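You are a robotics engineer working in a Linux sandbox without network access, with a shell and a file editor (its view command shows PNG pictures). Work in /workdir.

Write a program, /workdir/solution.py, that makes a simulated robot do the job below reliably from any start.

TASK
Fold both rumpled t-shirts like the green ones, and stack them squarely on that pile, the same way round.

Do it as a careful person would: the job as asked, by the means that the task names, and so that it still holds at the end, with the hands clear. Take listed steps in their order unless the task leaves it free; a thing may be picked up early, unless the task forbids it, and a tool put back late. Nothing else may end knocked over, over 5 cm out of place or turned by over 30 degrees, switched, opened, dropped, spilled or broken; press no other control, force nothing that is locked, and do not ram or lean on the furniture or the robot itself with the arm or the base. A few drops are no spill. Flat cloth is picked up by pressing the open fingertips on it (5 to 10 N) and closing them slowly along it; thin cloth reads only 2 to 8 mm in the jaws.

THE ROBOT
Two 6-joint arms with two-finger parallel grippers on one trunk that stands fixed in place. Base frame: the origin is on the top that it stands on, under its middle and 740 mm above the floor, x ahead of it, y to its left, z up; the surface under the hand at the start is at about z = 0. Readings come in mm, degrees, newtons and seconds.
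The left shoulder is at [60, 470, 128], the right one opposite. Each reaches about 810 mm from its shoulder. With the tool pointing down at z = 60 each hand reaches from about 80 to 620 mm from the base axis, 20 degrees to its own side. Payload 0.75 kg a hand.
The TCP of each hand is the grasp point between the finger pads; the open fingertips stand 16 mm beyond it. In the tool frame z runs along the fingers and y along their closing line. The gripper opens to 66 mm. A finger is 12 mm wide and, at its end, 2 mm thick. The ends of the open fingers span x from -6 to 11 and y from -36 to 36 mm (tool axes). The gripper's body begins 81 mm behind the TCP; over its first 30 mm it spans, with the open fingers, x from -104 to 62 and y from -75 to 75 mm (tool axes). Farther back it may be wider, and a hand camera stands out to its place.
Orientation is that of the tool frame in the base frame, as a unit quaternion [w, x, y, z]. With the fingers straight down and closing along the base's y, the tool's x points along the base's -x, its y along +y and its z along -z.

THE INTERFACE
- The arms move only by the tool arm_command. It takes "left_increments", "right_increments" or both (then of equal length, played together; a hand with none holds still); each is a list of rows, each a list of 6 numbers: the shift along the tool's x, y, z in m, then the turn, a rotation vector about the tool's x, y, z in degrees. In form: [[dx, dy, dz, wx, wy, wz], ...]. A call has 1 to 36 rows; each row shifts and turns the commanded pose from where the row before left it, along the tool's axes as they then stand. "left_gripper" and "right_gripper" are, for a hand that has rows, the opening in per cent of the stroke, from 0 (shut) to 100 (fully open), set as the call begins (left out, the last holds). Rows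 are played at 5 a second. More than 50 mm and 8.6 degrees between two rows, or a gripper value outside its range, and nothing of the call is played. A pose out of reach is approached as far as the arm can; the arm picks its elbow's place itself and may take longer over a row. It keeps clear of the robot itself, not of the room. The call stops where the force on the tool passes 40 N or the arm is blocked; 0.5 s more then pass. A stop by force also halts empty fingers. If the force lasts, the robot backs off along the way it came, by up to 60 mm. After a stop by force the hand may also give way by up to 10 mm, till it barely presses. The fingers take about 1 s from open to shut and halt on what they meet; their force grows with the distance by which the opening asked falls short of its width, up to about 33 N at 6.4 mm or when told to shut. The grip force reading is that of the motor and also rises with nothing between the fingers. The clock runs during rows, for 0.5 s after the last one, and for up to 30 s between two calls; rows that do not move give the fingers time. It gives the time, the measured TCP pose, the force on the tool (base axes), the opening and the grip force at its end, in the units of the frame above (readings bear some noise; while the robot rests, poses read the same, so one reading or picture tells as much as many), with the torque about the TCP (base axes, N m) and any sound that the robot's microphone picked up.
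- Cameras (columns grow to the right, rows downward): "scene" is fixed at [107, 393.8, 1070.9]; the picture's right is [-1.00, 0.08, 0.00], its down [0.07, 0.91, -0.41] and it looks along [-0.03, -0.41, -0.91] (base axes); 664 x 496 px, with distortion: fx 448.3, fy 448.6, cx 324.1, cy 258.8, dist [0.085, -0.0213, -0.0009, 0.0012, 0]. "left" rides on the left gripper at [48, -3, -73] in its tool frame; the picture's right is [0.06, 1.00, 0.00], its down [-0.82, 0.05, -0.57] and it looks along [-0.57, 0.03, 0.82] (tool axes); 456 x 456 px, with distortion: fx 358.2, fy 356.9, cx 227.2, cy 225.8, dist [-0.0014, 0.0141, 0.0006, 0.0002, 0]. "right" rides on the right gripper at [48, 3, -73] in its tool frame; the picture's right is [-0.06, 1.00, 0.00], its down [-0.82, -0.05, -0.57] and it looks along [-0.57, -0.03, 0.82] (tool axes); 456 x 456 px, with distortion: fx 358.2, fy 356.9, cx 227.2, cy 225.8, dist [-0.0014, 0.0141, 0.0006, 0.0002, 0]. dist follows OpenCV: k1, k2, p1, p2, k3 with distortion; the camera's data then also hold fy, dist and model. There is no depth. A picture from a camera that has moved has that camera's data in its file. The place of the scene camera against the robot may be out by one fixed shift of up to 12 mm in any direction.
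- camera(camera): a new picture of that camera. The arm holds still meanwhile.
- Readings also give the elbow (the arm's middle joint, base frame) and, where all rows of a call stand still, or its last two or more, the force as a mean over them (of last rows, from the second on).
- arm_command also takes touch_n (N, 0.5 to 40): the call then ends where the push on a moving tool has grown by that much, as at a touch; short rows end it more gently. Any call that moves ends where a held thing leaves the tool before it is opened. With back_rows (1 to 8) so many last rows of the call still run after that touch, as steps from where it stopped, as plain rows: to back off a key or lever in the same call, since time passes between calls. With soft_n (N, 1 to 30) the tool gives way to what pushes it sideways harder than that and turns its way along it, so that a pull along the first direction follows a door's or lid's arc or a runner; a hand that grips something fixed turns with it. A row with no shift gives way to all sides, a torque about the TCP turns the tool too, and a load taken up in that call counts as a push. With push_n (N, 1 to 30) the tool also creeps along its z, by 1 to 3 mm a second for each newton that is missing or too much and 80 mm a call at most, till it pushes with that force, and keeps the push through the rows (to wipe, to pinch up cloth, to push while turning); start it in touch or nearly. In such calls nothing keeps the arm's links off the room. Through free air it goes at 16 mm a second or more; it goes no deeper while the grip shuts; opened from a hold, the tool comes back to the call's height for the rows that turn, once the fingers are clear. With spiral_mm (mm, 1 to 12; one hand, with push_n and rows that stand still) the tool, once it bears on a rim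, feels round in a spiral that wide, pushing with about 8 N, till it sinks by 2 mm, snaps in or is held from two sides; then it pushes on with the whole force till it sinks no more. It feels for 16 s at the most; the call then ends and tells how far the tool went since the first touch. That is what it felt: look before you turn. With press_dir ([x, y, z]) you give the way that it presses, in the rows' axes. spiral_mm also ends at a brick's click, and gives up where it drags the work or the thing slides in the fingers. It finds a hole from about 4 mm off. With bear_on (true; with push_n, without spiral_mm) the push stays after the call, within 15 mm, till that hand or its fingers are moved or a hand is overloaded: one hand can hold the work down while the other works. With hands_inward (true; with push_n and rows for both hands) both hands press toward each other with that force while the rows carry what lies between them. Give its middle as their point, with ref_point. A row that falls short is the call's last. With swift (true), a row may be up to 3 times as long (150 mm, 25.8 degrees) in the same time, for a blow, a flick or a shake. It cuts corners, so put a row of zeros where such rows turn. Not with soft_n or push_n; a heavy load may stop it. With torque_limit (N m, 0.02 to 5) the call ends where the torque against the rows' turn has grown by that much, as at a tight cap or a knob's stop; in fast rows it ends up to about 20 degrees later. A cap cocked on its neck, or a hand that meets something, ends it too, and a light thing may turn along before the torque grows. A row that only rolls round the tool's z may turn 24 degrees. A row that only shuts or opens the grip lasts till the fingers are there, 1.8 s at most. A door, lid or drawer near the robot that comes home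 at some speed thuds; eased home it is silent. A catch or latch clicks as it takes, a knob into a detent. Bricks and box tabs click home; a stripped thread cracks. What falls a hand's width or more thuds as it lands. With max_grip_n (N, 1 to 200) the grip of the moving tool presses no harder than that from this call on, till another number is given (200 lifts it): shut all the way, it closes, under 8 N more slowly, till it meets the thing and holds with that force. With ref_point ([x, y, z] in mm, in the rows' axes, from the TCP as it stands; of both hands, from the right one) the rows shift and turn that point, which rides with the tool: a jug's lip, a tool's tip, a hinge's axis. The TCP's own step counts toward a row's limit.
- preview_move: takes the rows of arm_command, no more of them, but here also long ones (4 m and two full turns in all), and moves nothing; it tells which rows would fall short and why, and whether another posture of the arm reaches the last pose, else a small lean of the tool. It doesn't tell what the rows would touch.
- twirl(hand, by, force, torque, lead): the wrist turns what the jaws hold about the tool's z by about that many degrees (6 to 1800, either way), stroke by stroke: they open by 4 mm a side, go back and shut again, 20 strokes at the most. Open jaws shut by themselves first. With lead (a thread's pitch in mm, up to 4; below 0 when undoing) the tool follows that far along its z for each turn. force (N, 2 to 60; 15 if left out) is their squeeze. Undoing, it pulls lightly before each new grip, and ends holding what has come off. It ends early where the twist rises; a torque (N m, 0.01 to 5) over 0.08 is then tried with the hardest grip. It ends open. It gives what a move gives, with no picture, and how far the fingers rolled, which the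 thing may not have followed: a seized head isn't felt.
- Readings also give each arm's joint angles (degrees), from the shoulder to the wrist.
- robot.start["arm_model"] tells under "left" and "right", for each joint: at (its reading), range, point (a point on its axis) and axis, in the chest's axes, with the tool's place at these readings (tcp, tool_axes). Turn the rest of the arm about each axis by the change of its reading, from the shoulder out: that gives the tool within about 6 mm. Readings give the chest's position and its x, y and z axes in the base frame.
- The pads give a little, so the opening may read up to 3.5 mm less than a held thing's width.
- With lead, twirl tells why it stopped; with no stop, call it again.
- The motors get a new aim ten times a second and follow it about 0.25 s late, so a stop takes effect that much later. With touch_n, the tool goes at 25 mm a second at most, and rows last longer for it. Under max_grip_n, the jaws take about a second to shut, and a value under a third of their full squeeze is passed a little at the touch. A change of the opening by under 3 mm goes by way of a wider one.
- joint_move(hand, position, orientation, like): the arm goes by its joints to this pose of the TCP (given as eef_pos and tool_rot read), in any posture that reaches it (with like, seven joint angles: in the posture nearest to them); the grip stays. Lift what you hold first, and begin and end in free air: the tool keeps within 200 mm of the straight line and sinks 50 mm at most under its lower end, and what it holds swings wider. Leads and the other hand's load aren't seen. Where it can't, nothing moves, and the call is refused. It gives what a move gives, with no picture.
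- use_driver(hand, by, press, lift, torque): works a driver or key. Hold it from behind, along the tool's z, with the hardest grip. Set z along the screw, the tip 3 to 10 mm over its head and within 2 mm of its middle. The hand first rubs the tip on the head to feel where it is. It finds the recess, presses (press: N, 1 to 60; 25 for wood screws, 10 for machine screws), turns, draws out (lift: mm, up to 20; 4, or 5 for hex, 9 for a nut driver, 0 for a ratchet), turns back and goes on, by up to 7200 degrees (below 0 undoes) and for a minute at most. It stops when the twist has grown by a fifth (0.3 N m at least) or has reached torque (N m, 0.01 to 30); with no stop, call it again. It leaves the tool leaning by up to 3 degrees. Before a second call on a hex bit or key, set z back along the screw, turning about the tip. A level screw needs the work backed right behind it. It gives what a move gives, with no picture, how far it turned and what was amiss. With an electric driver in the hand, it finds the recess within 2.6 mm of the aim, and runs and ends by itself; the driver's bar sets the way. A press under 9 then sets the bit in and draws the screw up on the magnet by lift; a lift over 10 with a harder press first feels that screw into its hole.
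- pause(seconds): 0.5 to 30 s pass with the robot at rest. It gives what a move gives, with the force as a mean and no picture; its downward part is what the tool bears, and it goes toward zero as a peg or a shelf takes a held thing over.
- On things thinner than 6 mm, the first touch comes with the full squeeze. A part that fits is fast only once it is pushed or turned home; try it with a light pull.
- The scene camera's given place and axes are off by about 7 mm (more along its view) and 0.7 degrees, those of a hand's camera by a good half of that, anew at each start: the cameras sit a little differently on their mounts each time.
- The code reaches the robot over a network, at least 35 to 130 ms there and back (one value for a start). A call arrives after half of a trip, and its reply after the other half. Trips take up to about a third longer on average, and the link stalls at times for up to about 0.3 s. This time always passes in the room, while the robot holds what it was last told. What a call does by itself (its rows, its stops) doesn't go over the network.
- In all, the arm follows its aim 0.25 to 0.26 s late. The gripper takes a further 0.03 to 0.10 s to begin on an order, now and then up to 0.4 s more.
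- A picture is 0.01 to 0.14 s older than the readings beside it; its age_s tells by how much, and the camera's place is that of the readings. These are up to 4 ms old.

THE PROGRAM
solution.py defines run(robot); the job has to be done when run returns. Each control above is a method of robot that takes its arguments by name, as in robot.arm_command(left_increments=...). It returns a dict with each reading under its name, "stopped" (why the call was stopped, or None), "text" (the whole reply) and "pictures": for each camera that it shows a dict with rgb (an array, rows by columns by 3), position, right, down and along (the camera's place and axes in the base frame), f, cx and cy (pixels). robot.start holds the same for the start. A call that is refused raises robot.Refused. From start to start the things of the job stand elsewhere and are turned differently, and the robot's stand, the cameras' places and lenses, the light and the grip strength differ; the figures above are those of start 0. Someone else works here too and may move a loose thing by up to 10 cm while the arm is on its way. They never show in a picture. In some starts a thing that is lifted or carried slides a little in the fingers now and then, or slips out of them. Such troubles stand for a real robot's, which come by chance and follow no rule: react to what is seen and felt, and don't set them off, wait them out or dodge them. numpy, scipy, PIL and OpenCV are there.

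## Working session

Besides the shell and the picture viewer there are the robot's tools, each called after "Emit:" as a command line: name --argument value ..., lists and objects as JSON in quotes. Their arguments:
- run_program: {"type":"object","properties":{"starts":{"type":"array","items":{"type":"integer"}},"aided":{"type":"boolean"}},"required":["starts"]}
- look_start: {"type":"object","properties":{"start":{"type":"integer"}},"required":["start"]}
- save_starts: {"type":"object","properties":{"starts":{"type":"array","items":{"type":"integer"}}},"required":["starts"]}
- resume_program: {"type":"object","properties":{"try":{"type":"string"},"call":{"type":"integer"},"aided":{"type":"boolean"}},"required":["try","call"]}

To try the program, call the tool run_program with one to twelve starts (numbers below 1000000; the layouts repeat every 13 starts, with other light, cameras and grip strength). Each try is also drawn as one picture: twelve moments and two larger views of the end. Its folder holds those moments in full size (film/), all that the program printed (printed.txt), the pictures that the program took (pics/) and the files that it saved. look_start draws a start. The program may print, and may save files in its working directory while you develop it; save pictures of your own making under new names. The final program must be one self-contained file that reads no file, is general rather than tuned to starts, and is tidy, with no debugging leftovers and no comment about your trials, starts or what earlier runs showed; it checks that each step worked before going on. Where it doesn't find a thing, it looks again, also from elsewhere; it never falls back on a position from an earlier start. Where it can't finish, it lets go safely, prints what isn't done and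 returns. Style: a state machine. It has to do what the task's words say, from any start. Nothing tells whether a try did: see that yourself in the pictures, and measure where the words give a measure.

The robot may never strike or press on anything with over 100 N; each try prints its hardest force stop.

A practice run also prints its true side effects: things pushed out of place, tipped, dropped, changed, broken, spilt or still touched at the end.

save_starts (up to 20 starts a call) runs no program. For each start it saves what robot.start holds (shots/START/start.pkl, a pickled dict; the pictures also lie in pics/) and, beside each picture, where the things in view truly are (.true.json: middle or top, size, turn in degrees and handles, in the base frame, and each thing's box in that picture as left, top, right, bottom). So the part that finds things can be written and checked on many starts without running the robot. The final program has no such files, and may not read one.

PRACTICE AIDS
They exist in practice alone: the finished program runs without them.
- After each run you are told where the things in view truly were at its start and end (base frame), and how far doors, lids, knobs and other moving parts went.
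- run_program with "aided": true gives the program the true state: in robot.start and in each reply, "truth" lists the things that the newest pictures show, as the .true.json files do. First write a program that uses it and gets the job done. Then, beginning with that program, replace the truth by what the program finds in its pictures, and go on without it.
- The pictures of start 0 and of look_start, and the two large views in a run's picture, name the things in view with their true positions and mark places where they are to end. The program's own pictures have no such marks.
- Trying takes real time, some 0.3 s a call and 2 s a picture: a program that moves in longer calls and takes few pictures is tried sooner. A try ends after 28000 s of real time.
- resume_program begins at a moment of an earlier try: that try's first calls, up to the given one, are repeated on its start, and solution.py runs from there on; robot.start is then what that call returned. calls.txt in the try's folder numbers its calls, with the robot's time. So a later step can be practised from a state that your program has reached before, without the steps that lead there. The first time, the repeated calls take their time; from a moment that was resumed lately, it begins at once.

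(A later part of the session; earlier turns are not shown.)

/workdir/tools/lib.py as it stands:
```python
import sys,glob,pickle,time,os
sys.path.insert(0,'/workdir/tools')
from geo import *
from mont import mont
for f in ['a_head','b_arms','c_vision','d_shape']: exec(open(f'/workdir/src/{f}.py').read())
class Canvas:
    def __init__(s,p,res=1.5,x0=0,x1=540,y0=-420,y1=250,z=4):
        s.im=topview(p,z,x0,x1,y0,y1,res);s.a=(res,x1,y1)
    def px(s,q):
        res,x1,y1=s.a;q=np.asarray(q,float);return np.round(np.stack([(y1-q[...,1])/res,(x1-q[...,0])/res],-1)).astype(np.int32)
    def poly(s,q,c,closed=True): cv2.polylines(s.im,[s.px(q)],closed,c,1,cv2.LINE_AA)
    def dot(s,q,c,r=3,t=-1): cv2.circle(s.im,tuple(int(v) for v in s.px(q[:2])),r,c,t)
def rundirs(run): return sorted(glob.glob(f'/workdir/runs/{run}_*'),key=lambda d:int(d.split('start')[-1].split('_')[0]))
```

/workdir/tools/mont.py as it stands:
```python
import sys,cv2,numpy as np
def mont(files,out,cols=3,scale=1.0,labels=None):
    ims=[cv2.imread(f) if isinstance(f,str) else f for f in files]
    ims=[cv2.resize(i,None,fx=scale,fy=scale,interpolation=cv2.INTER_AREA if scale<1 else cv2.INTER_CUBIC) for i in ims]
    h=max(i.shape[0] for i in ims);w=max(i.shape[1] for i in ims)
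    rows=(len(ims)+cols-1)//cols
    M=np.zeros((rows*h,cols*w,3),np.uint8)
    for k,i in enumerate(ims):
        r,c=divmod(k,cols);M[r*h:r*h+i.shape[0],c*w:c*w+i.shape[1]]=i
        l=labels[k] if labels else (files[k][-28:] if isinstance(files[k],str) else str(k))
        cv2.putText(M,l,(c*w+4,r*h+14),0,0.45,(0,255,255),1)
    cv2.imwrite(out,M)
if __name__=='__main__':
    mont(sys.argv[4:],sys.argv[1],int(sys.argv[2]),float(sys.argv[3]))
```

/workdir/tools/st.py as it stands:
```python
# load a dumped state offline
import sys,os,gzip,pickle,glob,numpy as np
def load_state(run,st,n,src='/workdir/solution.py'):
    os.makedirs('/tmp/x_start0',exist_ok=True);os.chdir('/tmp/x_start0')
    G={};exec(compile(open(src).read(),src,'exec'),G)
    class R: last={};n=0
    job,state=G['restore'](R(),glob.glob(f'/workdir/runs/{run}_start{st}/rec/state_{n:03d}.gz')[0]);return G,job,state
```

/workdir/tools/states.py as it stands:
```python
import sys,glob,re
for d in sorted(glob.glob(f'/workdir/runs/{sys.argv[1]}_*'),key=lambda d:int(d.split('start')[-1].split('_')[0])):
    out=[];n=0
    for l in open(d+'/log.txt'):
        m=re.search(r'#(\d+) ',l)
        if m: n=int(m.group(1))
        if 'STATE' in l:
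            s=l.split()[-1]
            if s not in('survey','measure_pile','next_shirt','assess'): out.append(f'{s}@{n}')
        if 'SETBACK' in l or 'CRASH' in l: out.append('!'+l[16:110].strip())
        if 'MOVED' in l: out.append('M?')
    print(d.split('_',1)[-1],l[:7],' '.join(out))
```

Emit:
run_program --starts '[72,73,74,75,76,77,78,79,80,81,82,83]' --aided true

```text
start 72: the program ran to its end; ended at 373 s after 271 calls; force stops 1, the hardest at 40 N; side effects: none; picture: runs/021_start72/film.png
truly, at the start (base frame, mm): yellow t-shirt middle [319.0, -372.0, 22.0], its own corners (two of the hem, then the upper outer ends) [[351.0, -351.0, 6.0], [370.0, -361.0, 2.0], [297.0, -320.0, 3.0], [392.0, -418.0, 1.0]], the middle of its top edge [277.0, -391.0, 4.0], 25% lying open; blue t-shirt middle [73.0, 216.0, 22.0], its own corners (two of the hem, then the upper outer ends) [[157.0, 193.0, 2.0], [106.0, 293.0, 1.0], [46.0, 300.0, 1.0], [147.0, 120.0, 1.0]], the middle of its top edge [16.0, 239.0, 2.0], 26% lying open; folded green t-shirt middle [350.0, 294.0, 30.0], turned 91.0 degrees; folded green t-shirt middle [344.0, 288.0, 10.0], turned 89.0 degrees; red plug middle [292.0, -699.0, 7.0], turned 0.0 degrees
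truly, at the end (base frame, mm): yellow t-shirt middle [353.0, -452.0, 20.0], its own corners (two of the hem, then the upper outer ends) [[381.0, -435.0, 13.0], [401.0, -444.0, 4.0], [330.0, -388.0, 4.0], [425.0, -478.0, 1.0]], the middle of its top edge [288.0, -474.0, 5.0], 25% lying open; blue t-shirt middle [379.0, 297.0, 57.0], its own corners (two of the hem, then the upper outer ends) [[292.0, 305.0, 43.0], [266.0, 366.0, 53.0], [355.0, 350.0, 59.0], [441.0, 202.0, 19.0]], the middle of its top edge [291.0, 265.0, 42.0], 29% lying open; folded green t-shirt middle [349.0, 294.0, 30.0], turned 91.0 degrees; folded green t-shirt middle [343.0, 289.0, 10.0], turned 88.0 degrees; red plug middle [292.0, -699.0, 7.0], turned 0.0 degrees
Not done: only 1 of the 2 shirts folded and stacked.
Not done: a stacked shirt does not lie squarely on the pile.

start 73: the program ran to its end; ended at 330 s after 236 calls; force stops 0; side effects: none; picture: runs/021_start73/film.png
truly, at the start (base frame, mm): yellow t-shirt middle [277.0, -397.0, 22.0], its own corners (two of the hem, then the upper outer ends) [[314.0, -388.0, 6.0], [328.0, -405.0, 2.0], [274.0, -341.0, 3.0], [330.0, -466.0, 1.0]], the middle of its top edge [231.0, -400.0, 4.0], 25% lying open; blue t-shirt middle [83.0, 235.0, 22.0], its own corners (two of the hem, then the upper outer ends) [[169.0, 243.0, 2.0], [88.0, 319.0, 1.0], [29.0, 305.0, 1.0], [185.0, 170.0, 1.0]], the middle of its top edge [22.0, 237.0, 2.0], 26% lying open; folded green t-shirt middle [350.0, 294.0, 30.0], turned 91.0 degrees; folded green t-shirt middle [344.0, 289.0, 10.0], turned 89.0 degrees; red plug middle [292.0, -698.0, 7.0], turned 0.0 degrees; grey plug middle [433.0, -705.0, 6.0], turned 0.0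 degrees; blue plug middle [386.0, -730.0, 7.0], turned 0.0 degrees; black plug middle [339.0, -740.0, 6.0], turned 0.0 degrees
truly, at the end (base frame, mm): yellow t-shirt middle [351.0, -455.0, 20.0], its own corners (two of the hem, then the upper outer ends) [[379.0, -441.0, 10.0], [391.0, -457.0, 2.0], [350.0, -384.0, 3.0], [390.0, -508.0, 1.0]], the middle of its top edge [283.0, -448.0, 4.0], 26% lying open; blue t-shirt middle [356.0, 291.0, 57.0], its own corners (two of the hem, then the upper outer ends) [[269.0, 262.0, 50.0], [269.0, 317.0, 55.0], [403.0, 328.0, 67.0], [348.0, 280.0, 53.0]], the middle of its top edge [286.0, 291.0, 46.0], 24% lying open; folded green t-shirt middle [349.0, 294.0, 30.0], turned 92.0 degrees; folded green t-shirt middle [342.0, 289.0, 10.0], turned 89.0 degrees; grey plug middle [433.0, -705.0, 6.0], turned 0.0 degrees; red plug middle [292.0, -698.0, 7.0], turned 0.0 degrees; blue plug middle [386.0, -730.0, 7.0], turned 0.0 degrees; black plug middle [339.0, -740.0, 6.0], turned 0.0 degrees
Not done: only 1 of the 2 shirts folded and stacked.
Not done: a stacked shirt is not smooth.

start 74: the program ran to its end; ended at 436 s after 252 calls; force stops 0; side effects: none; picture: runs/021_start74/film.png
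truly, at the start (base frame, mm): yellow t-shirt middle [324.0, -480.0, 22.0], its own corners (two of the hem, then the upper outer ends) [[358.0, -464.0, 6.0], [376.0, -477.0, 2.0], [310.0, -425.0, 3.0], [390.0, -536.0, 1.0]], the middle of its top edge [279.0, -492.0, 4.0], 25% lying open; blue t-shirt middle [92.0, 243.0, 22.0], its own corners (two of the hem, then the upper outer ends) [[178.0, 228.0, 2.0], [119.0, 323.0, 1.0], [58.0, 324.0, 1.0], [174.0, 154.0, 1.0]], the middle of its top edge [33.0, 260.0, 2.0], 26% lying open; folded green t-shirt middle [350.0, 294.0, 30.0], turned 91.0 degrees; folded green t-shirt middle [344.0, 288.0, 10.0], turned 89.0 degrees; red plug middle [292.0, -699.0, 7.0], turned 0.0 degrees
truly, at the end (base frame, mm): yellow t-shirt middle [324.0, -480.0, 22.0], its own corners (two of the hem, then the upper outer ends) [[358.0, -464.0, 6.0], [376.0, -477.0, 2.0], [310.0, -425.0, 3.0], [390.0, -536.0, 1.0]], the middle of its top edge [279.0, -492.0, 4.0], 25% lying open; blue t-shirt middle [251.0, -6.0, 7.0], its own corners (two of the hem, then the upper outer ends) [[174.0, -253.0, 19.0], [404.0, -124.0, 12.0], [339.0, 189.0, 4.0], [358.0, -11.0, 10.0]], the middle of its top edge [189.0, 156.0, 17.0], 63% lying open; folded green t-shirt middle [349.0, 295.0, 30.0], turned 91.0 degrees; folded green t-shirt middle [343.0, 290.0, 10.0], turned 88.0 degrees; grey plug middle [433.0, -706.0, 6.0], turned 0.0 degrees; red plug middle [292.0, -699.0, 7.0], turned 0.0 degrees; blue plug middle [386.0, -731.0, 7.0], turned 0.0 degrees; black plug middle [339.0, -741.0, 6.0], turned 0.0 degrees
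Not done: only 0 of the 2 shirts folded and stacked.

start 75: the program ran to its end; ended at 378 s after 274 calls; force stops 1, the hardest at 40 N; side effects: none; picture: runs/021_start75/film.png
truly, at the start (base frame, mm): yellow t-shirt middle [341.0, -380.0, 22.0], its own corners (two of the hem, then the upper outer ends) [[376.0, -366.0, 6.0], [393.0, -380.0, 2.0], [330.0, -325.0, 3.0], [403.0, -441.0, 1.0]], the middle of its top edge [296.0, -389.0, 4.0], 25% lying open; blue t-shirt middle [36.0, 263.0, 22.0], its own corners (two of the hem, then the upper outer ends) [[119.0, 289.0, 2.0], [22.0, 347.0, 1.0], [-32.0, 320.0, 1.0], [149.0, 222.0, 1.0]], the middle of its top edge [-25.0, 252.0, 2.0], 25% lying open; folded green t-shirt middle [350.0, 294.0, 30.0], turned 91.0 degrees; folded green t-shirt middle [344.0, 288.0, 10.0], turned 89.0 degrees; grey plug middle [433.0, -706.0, 6.0], turned 0.0 degrees
truly, at the end (base frame, mm): yellow t-shirt middle [355.0, -469.0, 20.0], its own corners (two of the hem, then the upper outer ends) [[384.0, -457.0, 9.0], [398.0, -468.0, 2.0], [351.0, -394.0, 3.0], [416.0, -522.0, 1.0]], the middle of its top edge [288.0, -469.0, 5.0], 25% lying open; blue t-shirt middle [363.0, 289.0, 56.0], its own corners (two of the hem, then the upper outer ends) [[269.0, 269.0, 55.0], [270.0, 334.0, 50.0], [369.0, 314.0, 45.0], [356.0, 322.0, 58.0]], the middle of its top edge [288.0, 291.0, 47.0], 27% lying open; folded green t-shirt middle [348.0, 295.0, 30.0], turned 92.0 degrees; folded green t-shirt middle [342.0, 290.0, 10.0], turned 89.0 degrees; grey plug middle [433.0, -706.0, 6.0], turned 0.0 degrees; blue plug middle [386.0, -731.0, 7.0], turned 0.0 degrees; black plug middle [339.0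, -741.0, 6.0], turned 0.0 degrees
Not done: only 1 of the 2 shirts folded and stacked.

start 76: the program ran to its end; ended at 307 s after 233 calls; force stops 0; side effects: none; picture: runs/021_start76/film.png
truly, at the start (base frame, mm): yellow t-shirt middle [297.0, -391.0, 22.0], its own corners (two of the hem, then the upper outer ends) [[320.0, -361.0, 6.0], [342.0, -365.0, 2.0], [259.0, -349.0, 3.0], [382.0, -411.0, 1.0]], the middle of its top edge [263.0, -423.0, 4.0], 25% lying open; blue t-shirt middle [40.0, 232.0, 22.0], its own corners (two of the hem, then the upper outer ends) [[125.0, 253.0, 2.0], [32.0, 316.0, 1.0], [-24.0, 292.0, 1.0], [151.0, 184.0, 1.0]], the middle of its top edge [-20.0, 224.0, 2.0], 26% lying open; folded green t-shirt middle [350.0, 294.0, 30.0], turned 91.0 degrees; folded green t-shirt middle [344.0, 288.0, 10.0], turned 89.0 degrees; red plug middle [292.0, -699.0, 7.0], turned 0.0 degrees; grey plug middle [433.0, -706.0, 6.0], turned 0.0 degrees
truly, at the end (base frame, mm): yellow t-shirt middle [357.0, -467.0, 20.0], its own corners (two of the hem, then the upper outer ends) [[375.0, -441.0, 12.0], [391.0, -442.0, 2.0], [257.0, -386.0, 1.0], [431.0, -466.0, 1.0]], the middle of its top edge [319.0, -496.0, 6.0], 26% lying open; blue t-shirt middle [356.0, 287.0, 56.0], its own corners (two of the hem, then the upper outer ends) [[271.0, 259.0, 48.0], [272.0, 328.0, 55.0], [365.0, 366.0, 49.0], [384.0, 301.0, 46.0]], the middle of its top edge [271.0, 283.0, 49.0], 26% lying open; folded green t-shirt middle [350.0, 293.0, 30.0], turned 91.0 degrees; folded green t-shirt middle [343.0, 288.0, 10.0], turned 88.0 degrees; red plug middle [292.0, -699.0, 7.0], turned 0.0 degrees
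Not done: only 1 of the 2 shirts folded and stacked.

start 77: the program ran to its end; ended at 413 s after 329 calls; force stops 0; side effects: none; picture: runs/021_start77/film.png
truly, at the start (base frame, mm): yellow t-shirt middle [340.0, -459.0, 22.0], its own corners (two of the hem, then the upper outer ends) [[366.0, -432.0, 6.0], [387.0, -437.0, 2.0], [306.0, -414.0, 3.0], [422.0, -487.0, 1.0]], the middle of its top edge [303.0, -487.0, 4.0], 25% lying open; blue t-shirt middle [26.0, 257.0, 22.0], its own corners (two of the hem, then the upper outer ends) [[108.0, 283.0, 2.0], [12.0, 340.0, 1.0], [-42.0, 313.0, 1.0], [139.0, 216.0, 1.0]], the middle of its top edge [-35.0, 245.0, 2.0], 26% lying open; folded green t-shirt middle [350.0, 294.0, 30.0], turned 91.0 degrees; folded green t-shirt middle [344.0, 289.0, 10.0], turned 89.0 degrees
truly, at the end (base frame, mm): yellow t-shirt middle [340.0, -459.0, 22.0], its own corners (two of the hem, then the upper outer ends) [[366.0, -432.0, 6.0], [387.0, -437.0, 2.0], [306.0, -414.0, 3.0], [422.0, -487.0, 1.0]], the middle of its top edge [303.0, -487.0, 4.0], 25% lying open; blue t-shirt middle [357.0, 301.0, 55.0], its own corners (two of the hem, then the upper outer ends) [[262.0, 262.0, 51.0], [256.0, 342.0, 52.0], [361.0, 343.0, 49.0], [353.0, 352.0, 62.0]], the middle of its top edge [278.0, 282.0, 53.0], 27% lying open; folded green t-shirt middle [347.0, 291.0, 30.0], turned 92.0 degrees; folded green t-shirt middle [341.0, 286.0, 10.0], turned 90.0 degrees; grey plug middle [433.0, -705.0, 6.0], turned 0.0 degrees; red plug middle [292.0, -698.0, 7.0], turned 0.0 degrees; blue plug middle [386.0, -730.0, 7.0], turned 0.0 degrees
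Not done: only 1 of the 2 shirts folded and stacked.

start 78: the program ran to its end; ended at 359 s after 253 calls; force stops 0; side effects: none; picture: runs/021_start78/film.png
truly, at the start (base frame, mm): yellow t-shirt middle [265.0, -373.0, 22.0], its own corners (two of the hem, then the upper outer ends) [[300.0, -359.0, 6.0], [317.0, -372.0, 2.0], [253.0, -318.0, 3.0], [328.0, -432.0, 1.0]], the middle of its top edge [220.0, -383.0, 4.0], 25% lying open; blue t-shirt middle [33.0, 242.0, 22.0], its own corners (two of the hem, then the upper outer ends) [[116.0, 265.0, 2.0], [22.0, 325.0, 1.0], [-33.0, 300.0, 1.0], [144.0, 197.0, 1.0]], the middle of its top edge [-28.0, 232.0, 2.0], 25% lying open; folded green t-shirt middle [350.0, 294.0, 30.0], turned 91.0 degrees; folded green t-shirt middle [344.0, 289.0, 10.0], turned 89.0 degrees; red plug middle [292.0, -698.0, 7.0], turned 0.0 degrees; grey plug middle [433.0, -705.0, 6.0], turned 0.0 degrees; black plug middle [339.0, -740.0, 6.0], turned 0.0 degrees
truly, at the end (base frame, mm): yellow t-shirt middle [351.0, -468.0, 20.0], its own corners (two of the hem, then the upper outer ends) [[377.0, -450.0, 8.0], [393.0, -461.0, 2.0], [339.0, -399.0, 4.0], [409.0, -519.0, 1.0]], the middle of its top edge [296.0, -474.0, 4.0], 25% lying open; blue t-shirt middle [363.0, 275.0, 56.0], its own corners (two of the hem, then the upper outer ends) [[256.0, 238.0, 52.0], [298.0, 388.0, 58.0], [373.0, 303.0, 51.0], [389.0, 298.0, 64.0]], the middle of its top edge [289.0, 265.0, 47.0], 29% lying open; folded green t-shirt middle [348.0, 295.0, 30.0], turned 91.0 degrees; folded green t-shirt middle [342.0, 290.0, 10.0], turned 88.0 degrees; red plug middle [292.0, -698.0, 7.0], turned 0.0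 degrees; blue plug middle [386.0, -730.0, 7.0], turned 0.0 degrees
Not done: only 1 of the 2 shirts folded and stacked.
Not done: a stacked shirt does not lie squarely on the pile.

start 79: the program ran to its end; ended at 444 s after 295 calls; force stops 1, the hardest at 40 N; side effects: none; picture: runs/021_start79/film.png
truly, at the start (base frame, mm): yellow t-shirt middle [287.0, -356.0, 22.0], its own corners (two of the hem, then the upper outer ends) [[317.0, -332.0, 6.0], [337.0, -341.0, 2.0], [261.0, -305.0, 3.0], [363.0, -396.0, 1.0]], the middle of its top edge [246.0, -377.0, 4.0], 25% lying open; blue t-shirt middle [74.0, 215.0, 22.0], its own corners (two of the hem, then the upper outer ends) [[157.0, 189.0, 2.0], [110.0, 291.0, 1.0], [51.0, 300.0, 1.0], [143.0, 116.0, 1.0]], the middle of its top edge [18.0, 240.0, 2.0], 26% lying open; folded green t-shirt middle [350.0, 294.0, 30.0], turned 91.0 degrees; folded green t-shirt middle [344.0, 288.0, 10.0], turned 89.0 degrees
truly, at the end (base frame, mm): yellow t-shirt middle [358.0, -467.0, 19.0], its own corners (two of the hem, then the upper outer ends) [[380.0, -450.0, 10.0], [393.0, -455.0, 2.0], [334.0, -395.0, 5.0], [427.0, -489.0, 1.0]], the middle of its top edge [299.0, -477.0, 4.0], 24% lying open; blue t-shirt middle [283.0, -115.0, 14.0], its own corners (two of the hem, then the upper outer ends) [[198.0, -203.0, 15.0], [178.0, -119.0, 16.0], [259.0, -19.0, 15.0], [297.0, -88.0, 18.0]], the middle of its top edge [210.0, -164.0, 8.0], 29% lying open; folded green t-shirt middle [349.0, 295.0, 30.0], turned 92.0 degrees; folded green t-shirt middle [343.0, 289.0, 10.0], turned 89.0 degrees; grey plug middle [433.0, -706.0, 6.0], turned 0.0 degrees; red plug middle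 [292.0, -699.0, 7.0], turned 0.0 degrees
Not done: only 0 of the 2 shirts folded and stacked.

start 80: the program ran to its end; ended at 269 s after 225 calls; force stops 0; side effects: none; picture: runs/021_start80/film.png
truly, at the start (base frame, mm): yellow t-shirt middle [377.0, -374.0, 22.0], its own corners (two of the hem, then the upper outer ends) [[408.0, -353.0, 6.0], [428.0, -363.0, 2.0], [355.0, -322.0, 3.0], [451.0, -420.0, 1.0]], the middle of its top edge [335.0, -393.0, 4.0], 25% lying open; blue t-shirt middle [82.0, 243.0, 22.0], its own corners (two of the hem, then the upper outer ends) [[167.0, 226.0, 2.0], [110.0, 322.0, 1.0], [49.0, 324.0, 1.0], [163.0, 153.0, 1.0]], the middle of its top edge [24.0, 261.0, 2.0], 25% lying open; folded green t-shirt middle [350.0, 294.0, 30.0], turned 91.0 degrees; folded green t-shirt middle [344.0, 288.0, 10.0], turned 89.0 degrees; red plug middle [292.0, -699.0, 7.0], turned 0.0 degrees; grey plug middle [433.0, -706.0, 6.0], turned 0.0 degrees; black plug middle [339.0, -741.0, 6.0], turned 0.0 degrees
truly, at the end (base frame, mm): yellow t-shirt middle [368.0, -455.0, 20.0], its own corners (two of the hem, then the upper outer ends) [[394.0, -428.0, 8.0], [412.0, -431.0, 2.0], [337.0, -395.0, 4.0], [450.0, -474.0, 1.0]], the middle of its top edge [320.0, -477.0, 4.0], 25% lying open; blue t-shirt middle [362.0, 291.0, 56.0], its own corners (two of the hem, then the upper outer ends) [[274.0, 262.0, 50.0], [266.0, 326.0, 52.0], [390.0, 292.0, 48.0], [349.0, 286.0, 49.0]], the middle of its top edge [286.0, 304.0, 46.0], 26% lying open; folded green t-shirt middle [347.0, 295.0, 30.0], turned 92.0 degrees; folded green t-shirt middle [341.0, 290.0, 10.0], turned 89.0 degrees; red plug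 middle [292.0, -699.0, 7.0], turned 0.0 degrees
Not done: only 1 of the 2 shirts folded and stacked.

start 81: the program ran to its end; ended at 308 s after 226 calls; force stops 0; side effects: none; picture: runs/021_start81/film.png
truly, at the start (base frame, mm): yellow t-shirt middle [385.0, -447.0, 22.0], its own corners (two of the hem, then the upper outer ends) [[417.0, -427.0, 6.0], [436.0, -437.0, 2.0], [364.0, -395.0, 3.0], [458.0, -494.0, 1.0]], the middle of its top edge [343.0, -465.0, 4.0], 25% lying open; blue t-shirt middle [88.0, 241.0, 22.0], its own corners (two of the hem, then the upper outer ends) [[174.0, 244.0, 2.0], [97.0, 325.0, 1.0], [38.0, 314.0, 1.0], [186.0, 171.0, 1.0]], the middle of its top edge [27.0, 246.0, 2.0], 25% lying open; folded green t-shirt middle [350.0, 294.0, 30.0], turned 91.0 degrees; folded green t-shirt middle [344.0, 289.0, 10.0], turned 89.0 degrees; red plug middle [292.0, -698.0, 7.0], turned 0.0 degrees
truly, at the end (base frame, mm): yellow t-shirt middle [385.0, -447.0, 22.0], its own corners (two of the hem, then the upper outer ends) [[417.0, -427.0, 6.0], [436.0, -437.0, 2.0], [364.0, -395.0, 3.0], [458.0, -494.0, 1.0]], the middle of its top edge [343.0, -465.0, 4.0], 25% lying open; blue t-shirt middle [356.0, 283.0, 55.0], its own corners (two of the hem, then the upper outer ends) [[261.0, 254.0, 54.0], [282.0, 334.0, 51.0], [364.0, 320.0, 46.0], [391.0, 214.0, 50.0]], the middle of its top edge [271.0, 279.0, 47.0], 26% lying open; folded green t-shirt middle [349.0, 294.0, 30.0], turned 91.0 degrees; folded green t-shirt middle [343.0, 289.0, 10.0], turned 88.0 degrees; grey plug middle [433.0, -705.0, 6.0], turned 0.0 degrees; red plug middle [292.0, -698.0, 7.0], turned 0.0 degrees; blue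 plug middle [386.0, -730.0, 7.0], turned 0.0 degrees; black plug middle [339.0, -740.0, 6.0], turned 0.0 degrees
Not done: only 1 of the 2 shirts folded and stacked.

start 82: the program ran to its end; ended at 328 s after 252 calls; force stops 0; side effects: none; picture: runs/021_start82/film.png
truly, at the start (base frame, mm): yellow t-shirt middle [330.0, -370.0, 22.0], its own corners (two of the hem, then the upper outer ends) [[353.0, -340.0, 6.0], [375.0, -343.0, 2.0], [292.0, -329.0, 3.0], [415.0, -389.0, 1.0]], the middle of its top edge [297.0, -402.0, 4.0], 25% lying open; blue t-shirt middle [41.0, 238.0, 22.0], its own corners (two of the hem, then the upper outer ends) [[127.0, 253.0, 2.0], [38.0, 322.0, 1.0], [-19.0, 302.0, 1.0], [148.0, 183.0, 1.0]], the middle of its top edge [-20.0, 234.0, 2.0], 25% lying open; folded green t-shirt middle [350.0, 294.0, 30.0], turned 91.0 degrees; folded green t-shirt middle [344.0, 289.0, 10.0], turned 89.0 degrees; grey plug middle [433.0, -705.0, 6.0], turned 0.0 degrees; blue plug middle [386.0, -730.0, 7.0], turned 0.0 degrees; black plug middle [339.0, -740.0, 6.0], turned 0.0 degrees
truly, at the end (base frame, mm): yellow t-shirt middle [360.0, -474.0, 21.0], its own corners (two of the hem, then the upper outer ends) [[376.0, -440.0, 9.0], [393.0, -437.0, 2.0], [315.0, -426.0, 3.0], [444.0, -466.0, 1.0]], the middle of its top edge [319.0, -503.0, 4.0], 24% lying open; blue t-shirt middle [364.0, 290.0, 55.0], its own corners (two of the hem, then the upper outer ends) [[269.0, 237.0, 61.0], [264.0, 323.0, 63.0], [395.0, 346.0, 49.0], [389.0, 291.0, 67.0]], the middle of its top edge [282.0, 275.0, 48.0], 27% lying open; folded green t-shirt middle [349.0, 295.0, 30.0], turned 91.0 degrees; folded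 green t-shirt middle [343.0, 289.0, 10.0], turned 88.0 degrees; grey plug middle [433.0, -705.0, 6.0], turned 0.0 degrees; red plug middle [292.0, -698.0, 7.0], turned 0.0 degrees; black plug middle [339.0, -740.0, 6.0], turned 0.0 degrees
Not done: only 1 of the 2 shirts folded and stacked.

start 83: the program ran to its end; ended at 365 s after 268 calls; force stops 0; side effects: none; picture: runs/021_start83/film.png
truly, at the start (base frame, mm): yellow t-shirt middle [312.0, -364.0, 22.0], its own corners (two of the hem, then the upper outer ends) [[346.0, -347.0, 6.0], [364.0, -359.0, 2.0], [296.0, -310.0, 3.0], [380.0, -418.0, 1.0]], the middle of its top edge [268.0, -378.0, 4.0], 25% lying open; blue t-shirt middle [85.0, 235.0, 22.0], its own corners (two of the hem, then the upper outer ends) [[172.0, 228.0, 2.0], [104.0, 318.0, 1.0], [44.0, 313.0, 1.0], [175.0, 154.0, 1.0]], the middle of its top edge [25.0, 248.0, 2.0], 25% lying open; folded green t-shirt middle [350.0, 294.0, 30.0], turned 91.0 degrees; folded green t-shirt middle [344.0, 289.0, 10.0], turned 89.0 degrees; red plug middle [292.0, -698.0, 7.0], turned 0.0 degrees; grey plug middle [433.0, -705.0, 6.0], turned 0.0 degrees; blue plug middle [386.0, -730.0, 7.0], turned 0.0 degrees; black plug middle [339.0, -740.0, 6.0], turned 0.0 degrees
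truly, at the end (base frame, mm): yellow t-shirt middle [361.0, -456.0, 20.0], its own corners (two of the hem, then the upper outer ends) [[379.0, -432.0, 12.0], [397.0, -442.0, 2.0], [293.0, -330.0, 2.0], [433.0, -488.0, 1.0]], the middle of its top edge [298.0, -480.0, 5.0], 28% lying open; blue t-shirt middle [357.0, 297.0, 56.0], its own corners (two of the hem, then the upper outer ends) [[269.0, 277.0, 48.0], [263.0, 339.0, 50.0], [382.0, 319.0, 49.0], [337.0, 316.0, 59.0]], the middle of its top edge [273.0, 283.0, 48.0], 25% lying open; folded green t-shirt middle [347.0, 291.0, 30.0], turned 93.0 degrees; folded green t-shirt middle [341.0, 286.0, 10.0], turned 90.0 degrees; grey plug middle [433.0, -705.0, 6.0], turned 0.0 degrees; red plug middle [292.0, -698.0, 7.0], turned 0.0 degrees; blue plug middle [386.0, -730.0, 7.0], turned 0.0 degrees; black plug middle [339.0, -740.0, 6.0], turned 0.0 degrees
Not done: only 1 of the 2 shirts folded and stacked.
```

```bash
cd /workdir; cp -r src src_v021; python3 tools/states.py 021 | cut -c1-330; python3 tools/meas.py 021 | cut -c1-210; grep -H 'flaw?\|packet' runs/021*/log.txt | cut -c10-16,33-140
```

```text
start72 [ 2616] make_room@14 make_room@25 unfurl@28 open_out@73 spread@90 open_out@109 spread@125 fold_side@145 fold_side@162 swing_strip@180 fold_in_half@192 check_pile@222 aim_at_pile@224 stack@228 check_stack@264 finish@269
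start73 [ 2384] make_room@14 make_room@27 unfurl@30 open_out@63 open_out@79 spread@95 fold_side@114 fold_side@131 swing_strip@149 fold_in_half@161 check_pile@190 aim_at_pile@192 stack@196 check_stack@231 finish@234
start74 [ 2915] make_room@16 unfurl@19 open_out@52 spread@68 open_out@68 open_out@84 open_out@100 spread@116 open_out@135 unfurl@135 open_out@168 spread@185 open_out@204 !Blocked('stopped in row 4 (left hand): the held thing left the tool; the commanded pose is now recover@212 open_out@219 unfurl@219 finish@250
start75 [ 2659] make_room@16 make_room@28 unfurl@32 open_out@65 spread@81 open_out@81 spread@97 open_out@116 spread@132 fold_side@151 fold_side@168 swing_strip@186 fold_in_half@198 check_pile@227 aim_at_pile@229 stack@233 check_stack@269 finish@272
start76 [ 2284] make_room@14 make_room@27 unfurl@31 open_out@75 spread@92 fold_side@111 fold_side@128 swing_strip@146 fold_in_half@158 check_pile@187 aim_at_pile@189 stack@193 check_stack@228 finish@231
start77 [ 2757] make_room@16 unfurl@19 open_out@53 !Blocked('stopped in row 9 (left hand): the held thing left the tool; the commanded pose is now recover@61 unfurl@68 open_out@91 open_out@107 spread@123 fold_side@142 fold_side@159 swing_strip@177 fold_in_half@188 !Missed('a hand caught no cloth') recover@207 fold_in_half@210 !M
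start78 [ 2587] make_room@14 make_room@25 unfurl@28 open_out@61 spread@77 open_out@96 spread@112 fold_side@131 fold_side@148 swing_strip@166 fold_in_half@176 check_pile@205 aim_at_pile@207 stack@211 check_stack@246 finish@251
start79 [ 3117] make_room@16 make_room@28 unfurl@31 open_out@66 unfurl@66 !Blocked('stopped in row 9 (left hand): the force on the tool passed its limit at 40 N (the rea recover@86 unfurl@92 !Setback("the shirt's far tip is not to be seen") recover@101 unfurl@107 !Missed('the shirt has been moved') recover@109 open_out@114 unfur
start80 [ 2053] make_room@16 make_room@27 unfurl@30 spread@64 fold_side@83 fold_side@100 swing_strip@118 fold_in_half@128 !Missed('a hand caught no cloth') recover@147 fold_in_half@150 check_pile@179 aim_at_pile@181 stack@185 check_stack@220 finish@223
start81 [ 2253] make_room@16 unfurl@19 open_out@53 open_out@69 spread@85 fold_side@104 fold_side@121 swing_strip@139 fold_in_half@151 check_pile@180 aim_at_pile@182 stack@186 check_stack@221 finish@224
start82 [ 2383] make_room@16 make_room@27 unfurl@31 !Missed('a hand caught no cloth') recover@40 unfurl@45 open_out@79 open_out@95 spread@111 fold_side@130 fold_side@147 swing_strip@165 fold_in_half@177 check_pile@206 aim_at_pile@208 stack@212 check_stack@247 finish@250
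start83 [ 2732] make_room@16 make_room@28 unfurl@31 open_out@76 spread@92 open_out@111 spread@128 fold_side@147 fold_side@164 swing_strip@182 fold_in_half@193 check_pile@222 aim_at_pile@224 stack@228 check_stack@263 finish@266
72 269 b block [181. 194.] ptp [202. 206.] lo [-124. -103.] hi [89. 99.] fill 0.83 ang 7 out 10 print 4012 [-8. 13.] | true [379, 297, 57] top 83 neck [291, 265, 42] hemx 292 266 open 0.29 does not lie squarely
73 234 b block [178. 170.] ptp [187. 176.] lo [-91. -82.] hi [93. 91.] fill 0.91 ang -0 out 5 print 3252 [-20.  -9.] | true [356, 291, 57] top 91 neck [286, 291, 46] hemx 269 269 open 0.24 is not smooth
75 272 b block [180. 185.] ptp [189. 191.] lo [-100.  -86.] hi [ 87. 106.] fill 0.90 ang -4 out 6 print 4100 [-24.   4.] | true [363, 289, 56] top 85 neck [288, 291, 47] hemx 269 270 open 0.27 None
76 231 b block [174. 184.] ptp [191. 192.] lo [-90. -83.] hi [ 99. 108.] fill 0.87 ang -1 out 6 print 4068 [-14.   2.] | true [356, 287, 56] top 82 neck [271, 283, 49] hemx 271 272 open 0.26 None
77 327 b block [177. 181.] ptp [191. 189.] lo [-89. -96.] hi [101.  91.] fill 0.88 ang 3 out 8 print 4000 [-25.  14.] | true [357, 301, 55] top 78 neck [278, 282, 53] hemx 262 256 open 0.27 None
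78 251 b block [182. 193.] ptp [191. 208.] lo [-96. -97.] hi [ 99. 114.] fill 0.87 ang -5 out 11 print 4336 [-30.  16.] | true [363, 275, 56] top 83 neck [289, 265, 47] hemx 256 298 open 0.29 does not lie squar
80 223 b block [174. 175.] ptp [190. 186.] lo [-97. -88.] hi [91. 97.] fill 0.87 ang -1 out 7 print 4376 [-27.  -5.] | true [362, 291, 56] top 85 neck [286, 304, 46] hemx 274 266 open 0.26 None
81 224 b block [176. 178.] ptp [189. 184.] lo [-91. -85.] hi [ 93. 107.] fill 0.89 ang -5 out 4 print 3832 [-13.   8.] | true [356, 283, 55] top 84 neck [271, 279, 47] hemx 261 282 open 0.26 None
82 250 b block [181. 183.] ptp [188. 188.] lo [-94. -91.] hi [ 94. 100.] fill 0.93 ang 3 out 3 print 4468 [-29.   0.] | true [364, 290, 55] top 79 neck [282, 275, 48] hemx 269 264 open 0.27 None
83 266 b block [175. 171.] ptp [190. 178.] lo [-90. -86.] hi [97. 93.] fill 0.87 ang 2 out 4 print 3800 [-12.  12.] | true [357, 297, 56] top 80 neck [273, 283, 48] hemx 269 263 open 0.25 None
start72 flaw? [[-4.7, 37.3]] 0.91
start72 packet [259.1, -102.8] -166.06 [188.7, 203.4] 9.42 0.97 is not the size of the green ones
start73 flaw? [[-8.2, -3.6]] 0.58
start73 packet [272.0, -105.5] -167.1 [186.7, 165.4] 5.81 0.98 is not smooth
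start73 flaw? [[-13.6, -1.0]] 0.66
start75 flaw? [[-5.9, 3.0]] 0.97
start75 packet [264.4, -101.9] -168.37 [190.0, 174.2] 3.95 0.99 None
start75 flaw? [[-11.1, 14.8]] 0.92
start76 flaw? [[-11.9, 8.7]] 0.8
start76 packet [250.6, -97.9] -163.44 [182.9, 175.1] 9.0 0.97 None
start76 flaw? [[-10.0, 16.4]] 0.88
start77 flaw? [[-1.5, 7.2]] 0.9
start77 packet [296.5, -146.2] -165.34 [190.3, 178.2] 3.03 0.99 None
start77 flaw? [[-6.5, 14.3]] 0.9
start78 flaw? [[-9.0, 18.6]] 0.84
start78 packet [280.8, -115.4] -169.45 [186.6, 191.9] 3.93 0.99 None
start80 flaw? [[-2.1, 2.3]] 0.91
start80 packet [264.9, -95.4] -168.82 [192.6, 173.8] 3.05 0.99 None
start80 flaw? [[-10.5, 8.7]] 0.95
start81 flaw? [[-13.3, 10.3]] 0.74
start81 packet [275.9, -75.2] -170.09 [179.3, 178.2] 5.74 0.98 None
start81 flaw? [[-10.0, 5.7]] 0.92
start82 flaw? [[-10.0, 6.7]] 0.92
start82 packet [267.5, -103.9] -168.31 [188.1, 178.6] 3.89 0.99 None
start82 flaw? [[-12.6, 13.6]] 0.96
start83 flaw? [[-4.8, -4.9]] 0.75
start83 packet [269.9, -88.1] -162.08 [189.4, 163.4] 5.64 0.99 None
start83 flaw? [[-9.0, 3.8]] 0.86
```

View /workdir/pics/m1.png

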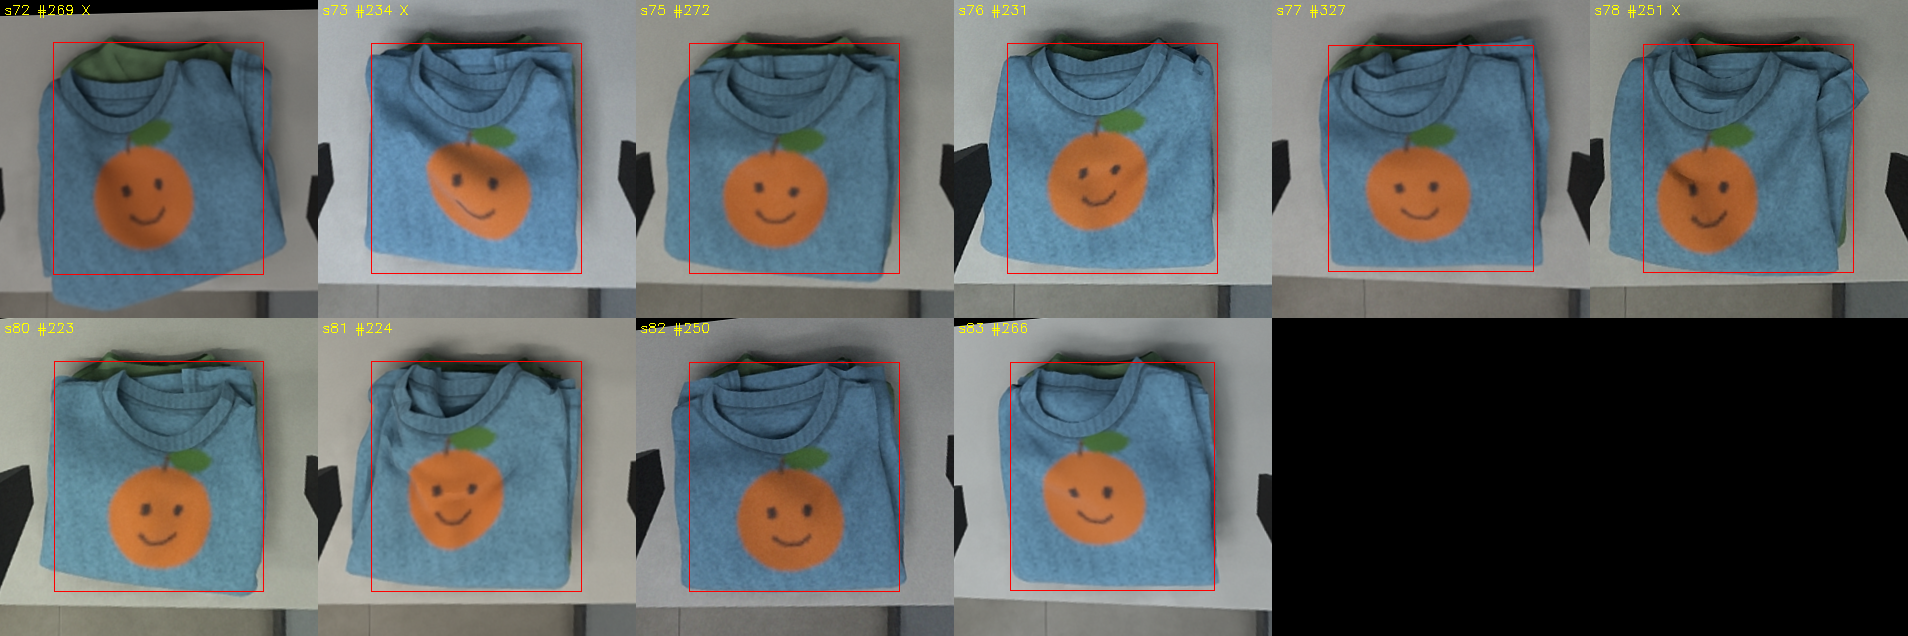

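```bash
cd /workdir; C=290,-100,50 R=230 python3 tools/pk.py 021 fold_in_half '[0,4,5,8,9,10,11,12]' 240 '[73,75,76,78,81,82,83]'; grep -h '] half\|pinched' runs/021_start{73,75,76,78,81,82,83}/log.txt | grep -B2 '] half' | cut -c9-150
```

```text
pinched left miss [-9.9, 1.0] 1.43 1.7
pinched right miss [-5.1, -5.7] 6.14 3.6
half -190.29 198.87 20.93 drawn 153.82 [71.7, -88.5] {'left': [155.0, 70.0], 'right': [150.0, -75.0]}

pinched left miss [-21.9, -3.1] 1.82 1.8
pinched right miss [-4.3, -2.8] 2.83 2.4
half -189.95 199.39 20.27 drawn 147.52 [85.8, -82.9] {'left': [157.0, 70.0], 'right': [150.0, -72.0]}

pinched left miss [-12.4, 0.6] 5.23 3.4
pinched right miss [-3.8, -7.2] 1.04 2.8
half -188.48 197.23 22.1 drawn 149.74 [79.7, -81.0] {'left': [150.0, 75.0], 'right': [154.0, -75.0]}

pinched left miss [-10.8, -1.0] 11.25 2.6
pinched right miss [-5.1, -5.4] 1.48 4.6
half -189.56 197.48 20.24 drawn 152.31 [87.9, -94.8] {'left': [155.0, 67.0], 'right': [156.0, -75.0]}

pinched left miss [-12.3, 2.1] 6.05 4.2
pinched right miss [-4.7, -6.4] 5.53 4.5
half -188.01 200.35 20.74 drawn 158.61 [95.5, -73.3] {'left': [151.0, 68.0], 'right': [155.0, -70.0]}

pinched left miss [-11.8, 1.5] 5.06 2.1
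pinched right miss [-6.0, -2.5] 8.22 3.6
half -191.6 203.06 17.0 drawn 162.51 [76.0, -93.8] {'left': [158.0, 74.0], 'right': [148.0, -74.0]}

pinched left miss [-12.0, 4.7] -6.18 1.2
pinched right miss [-6.5, -4.9] 2.38 3.2
half -188.45 198.24 20.54 drawn 156.21 [83.5, -76.5] {'left': [158.0, 65.0], 'right': [151.0, -71.0]}
```

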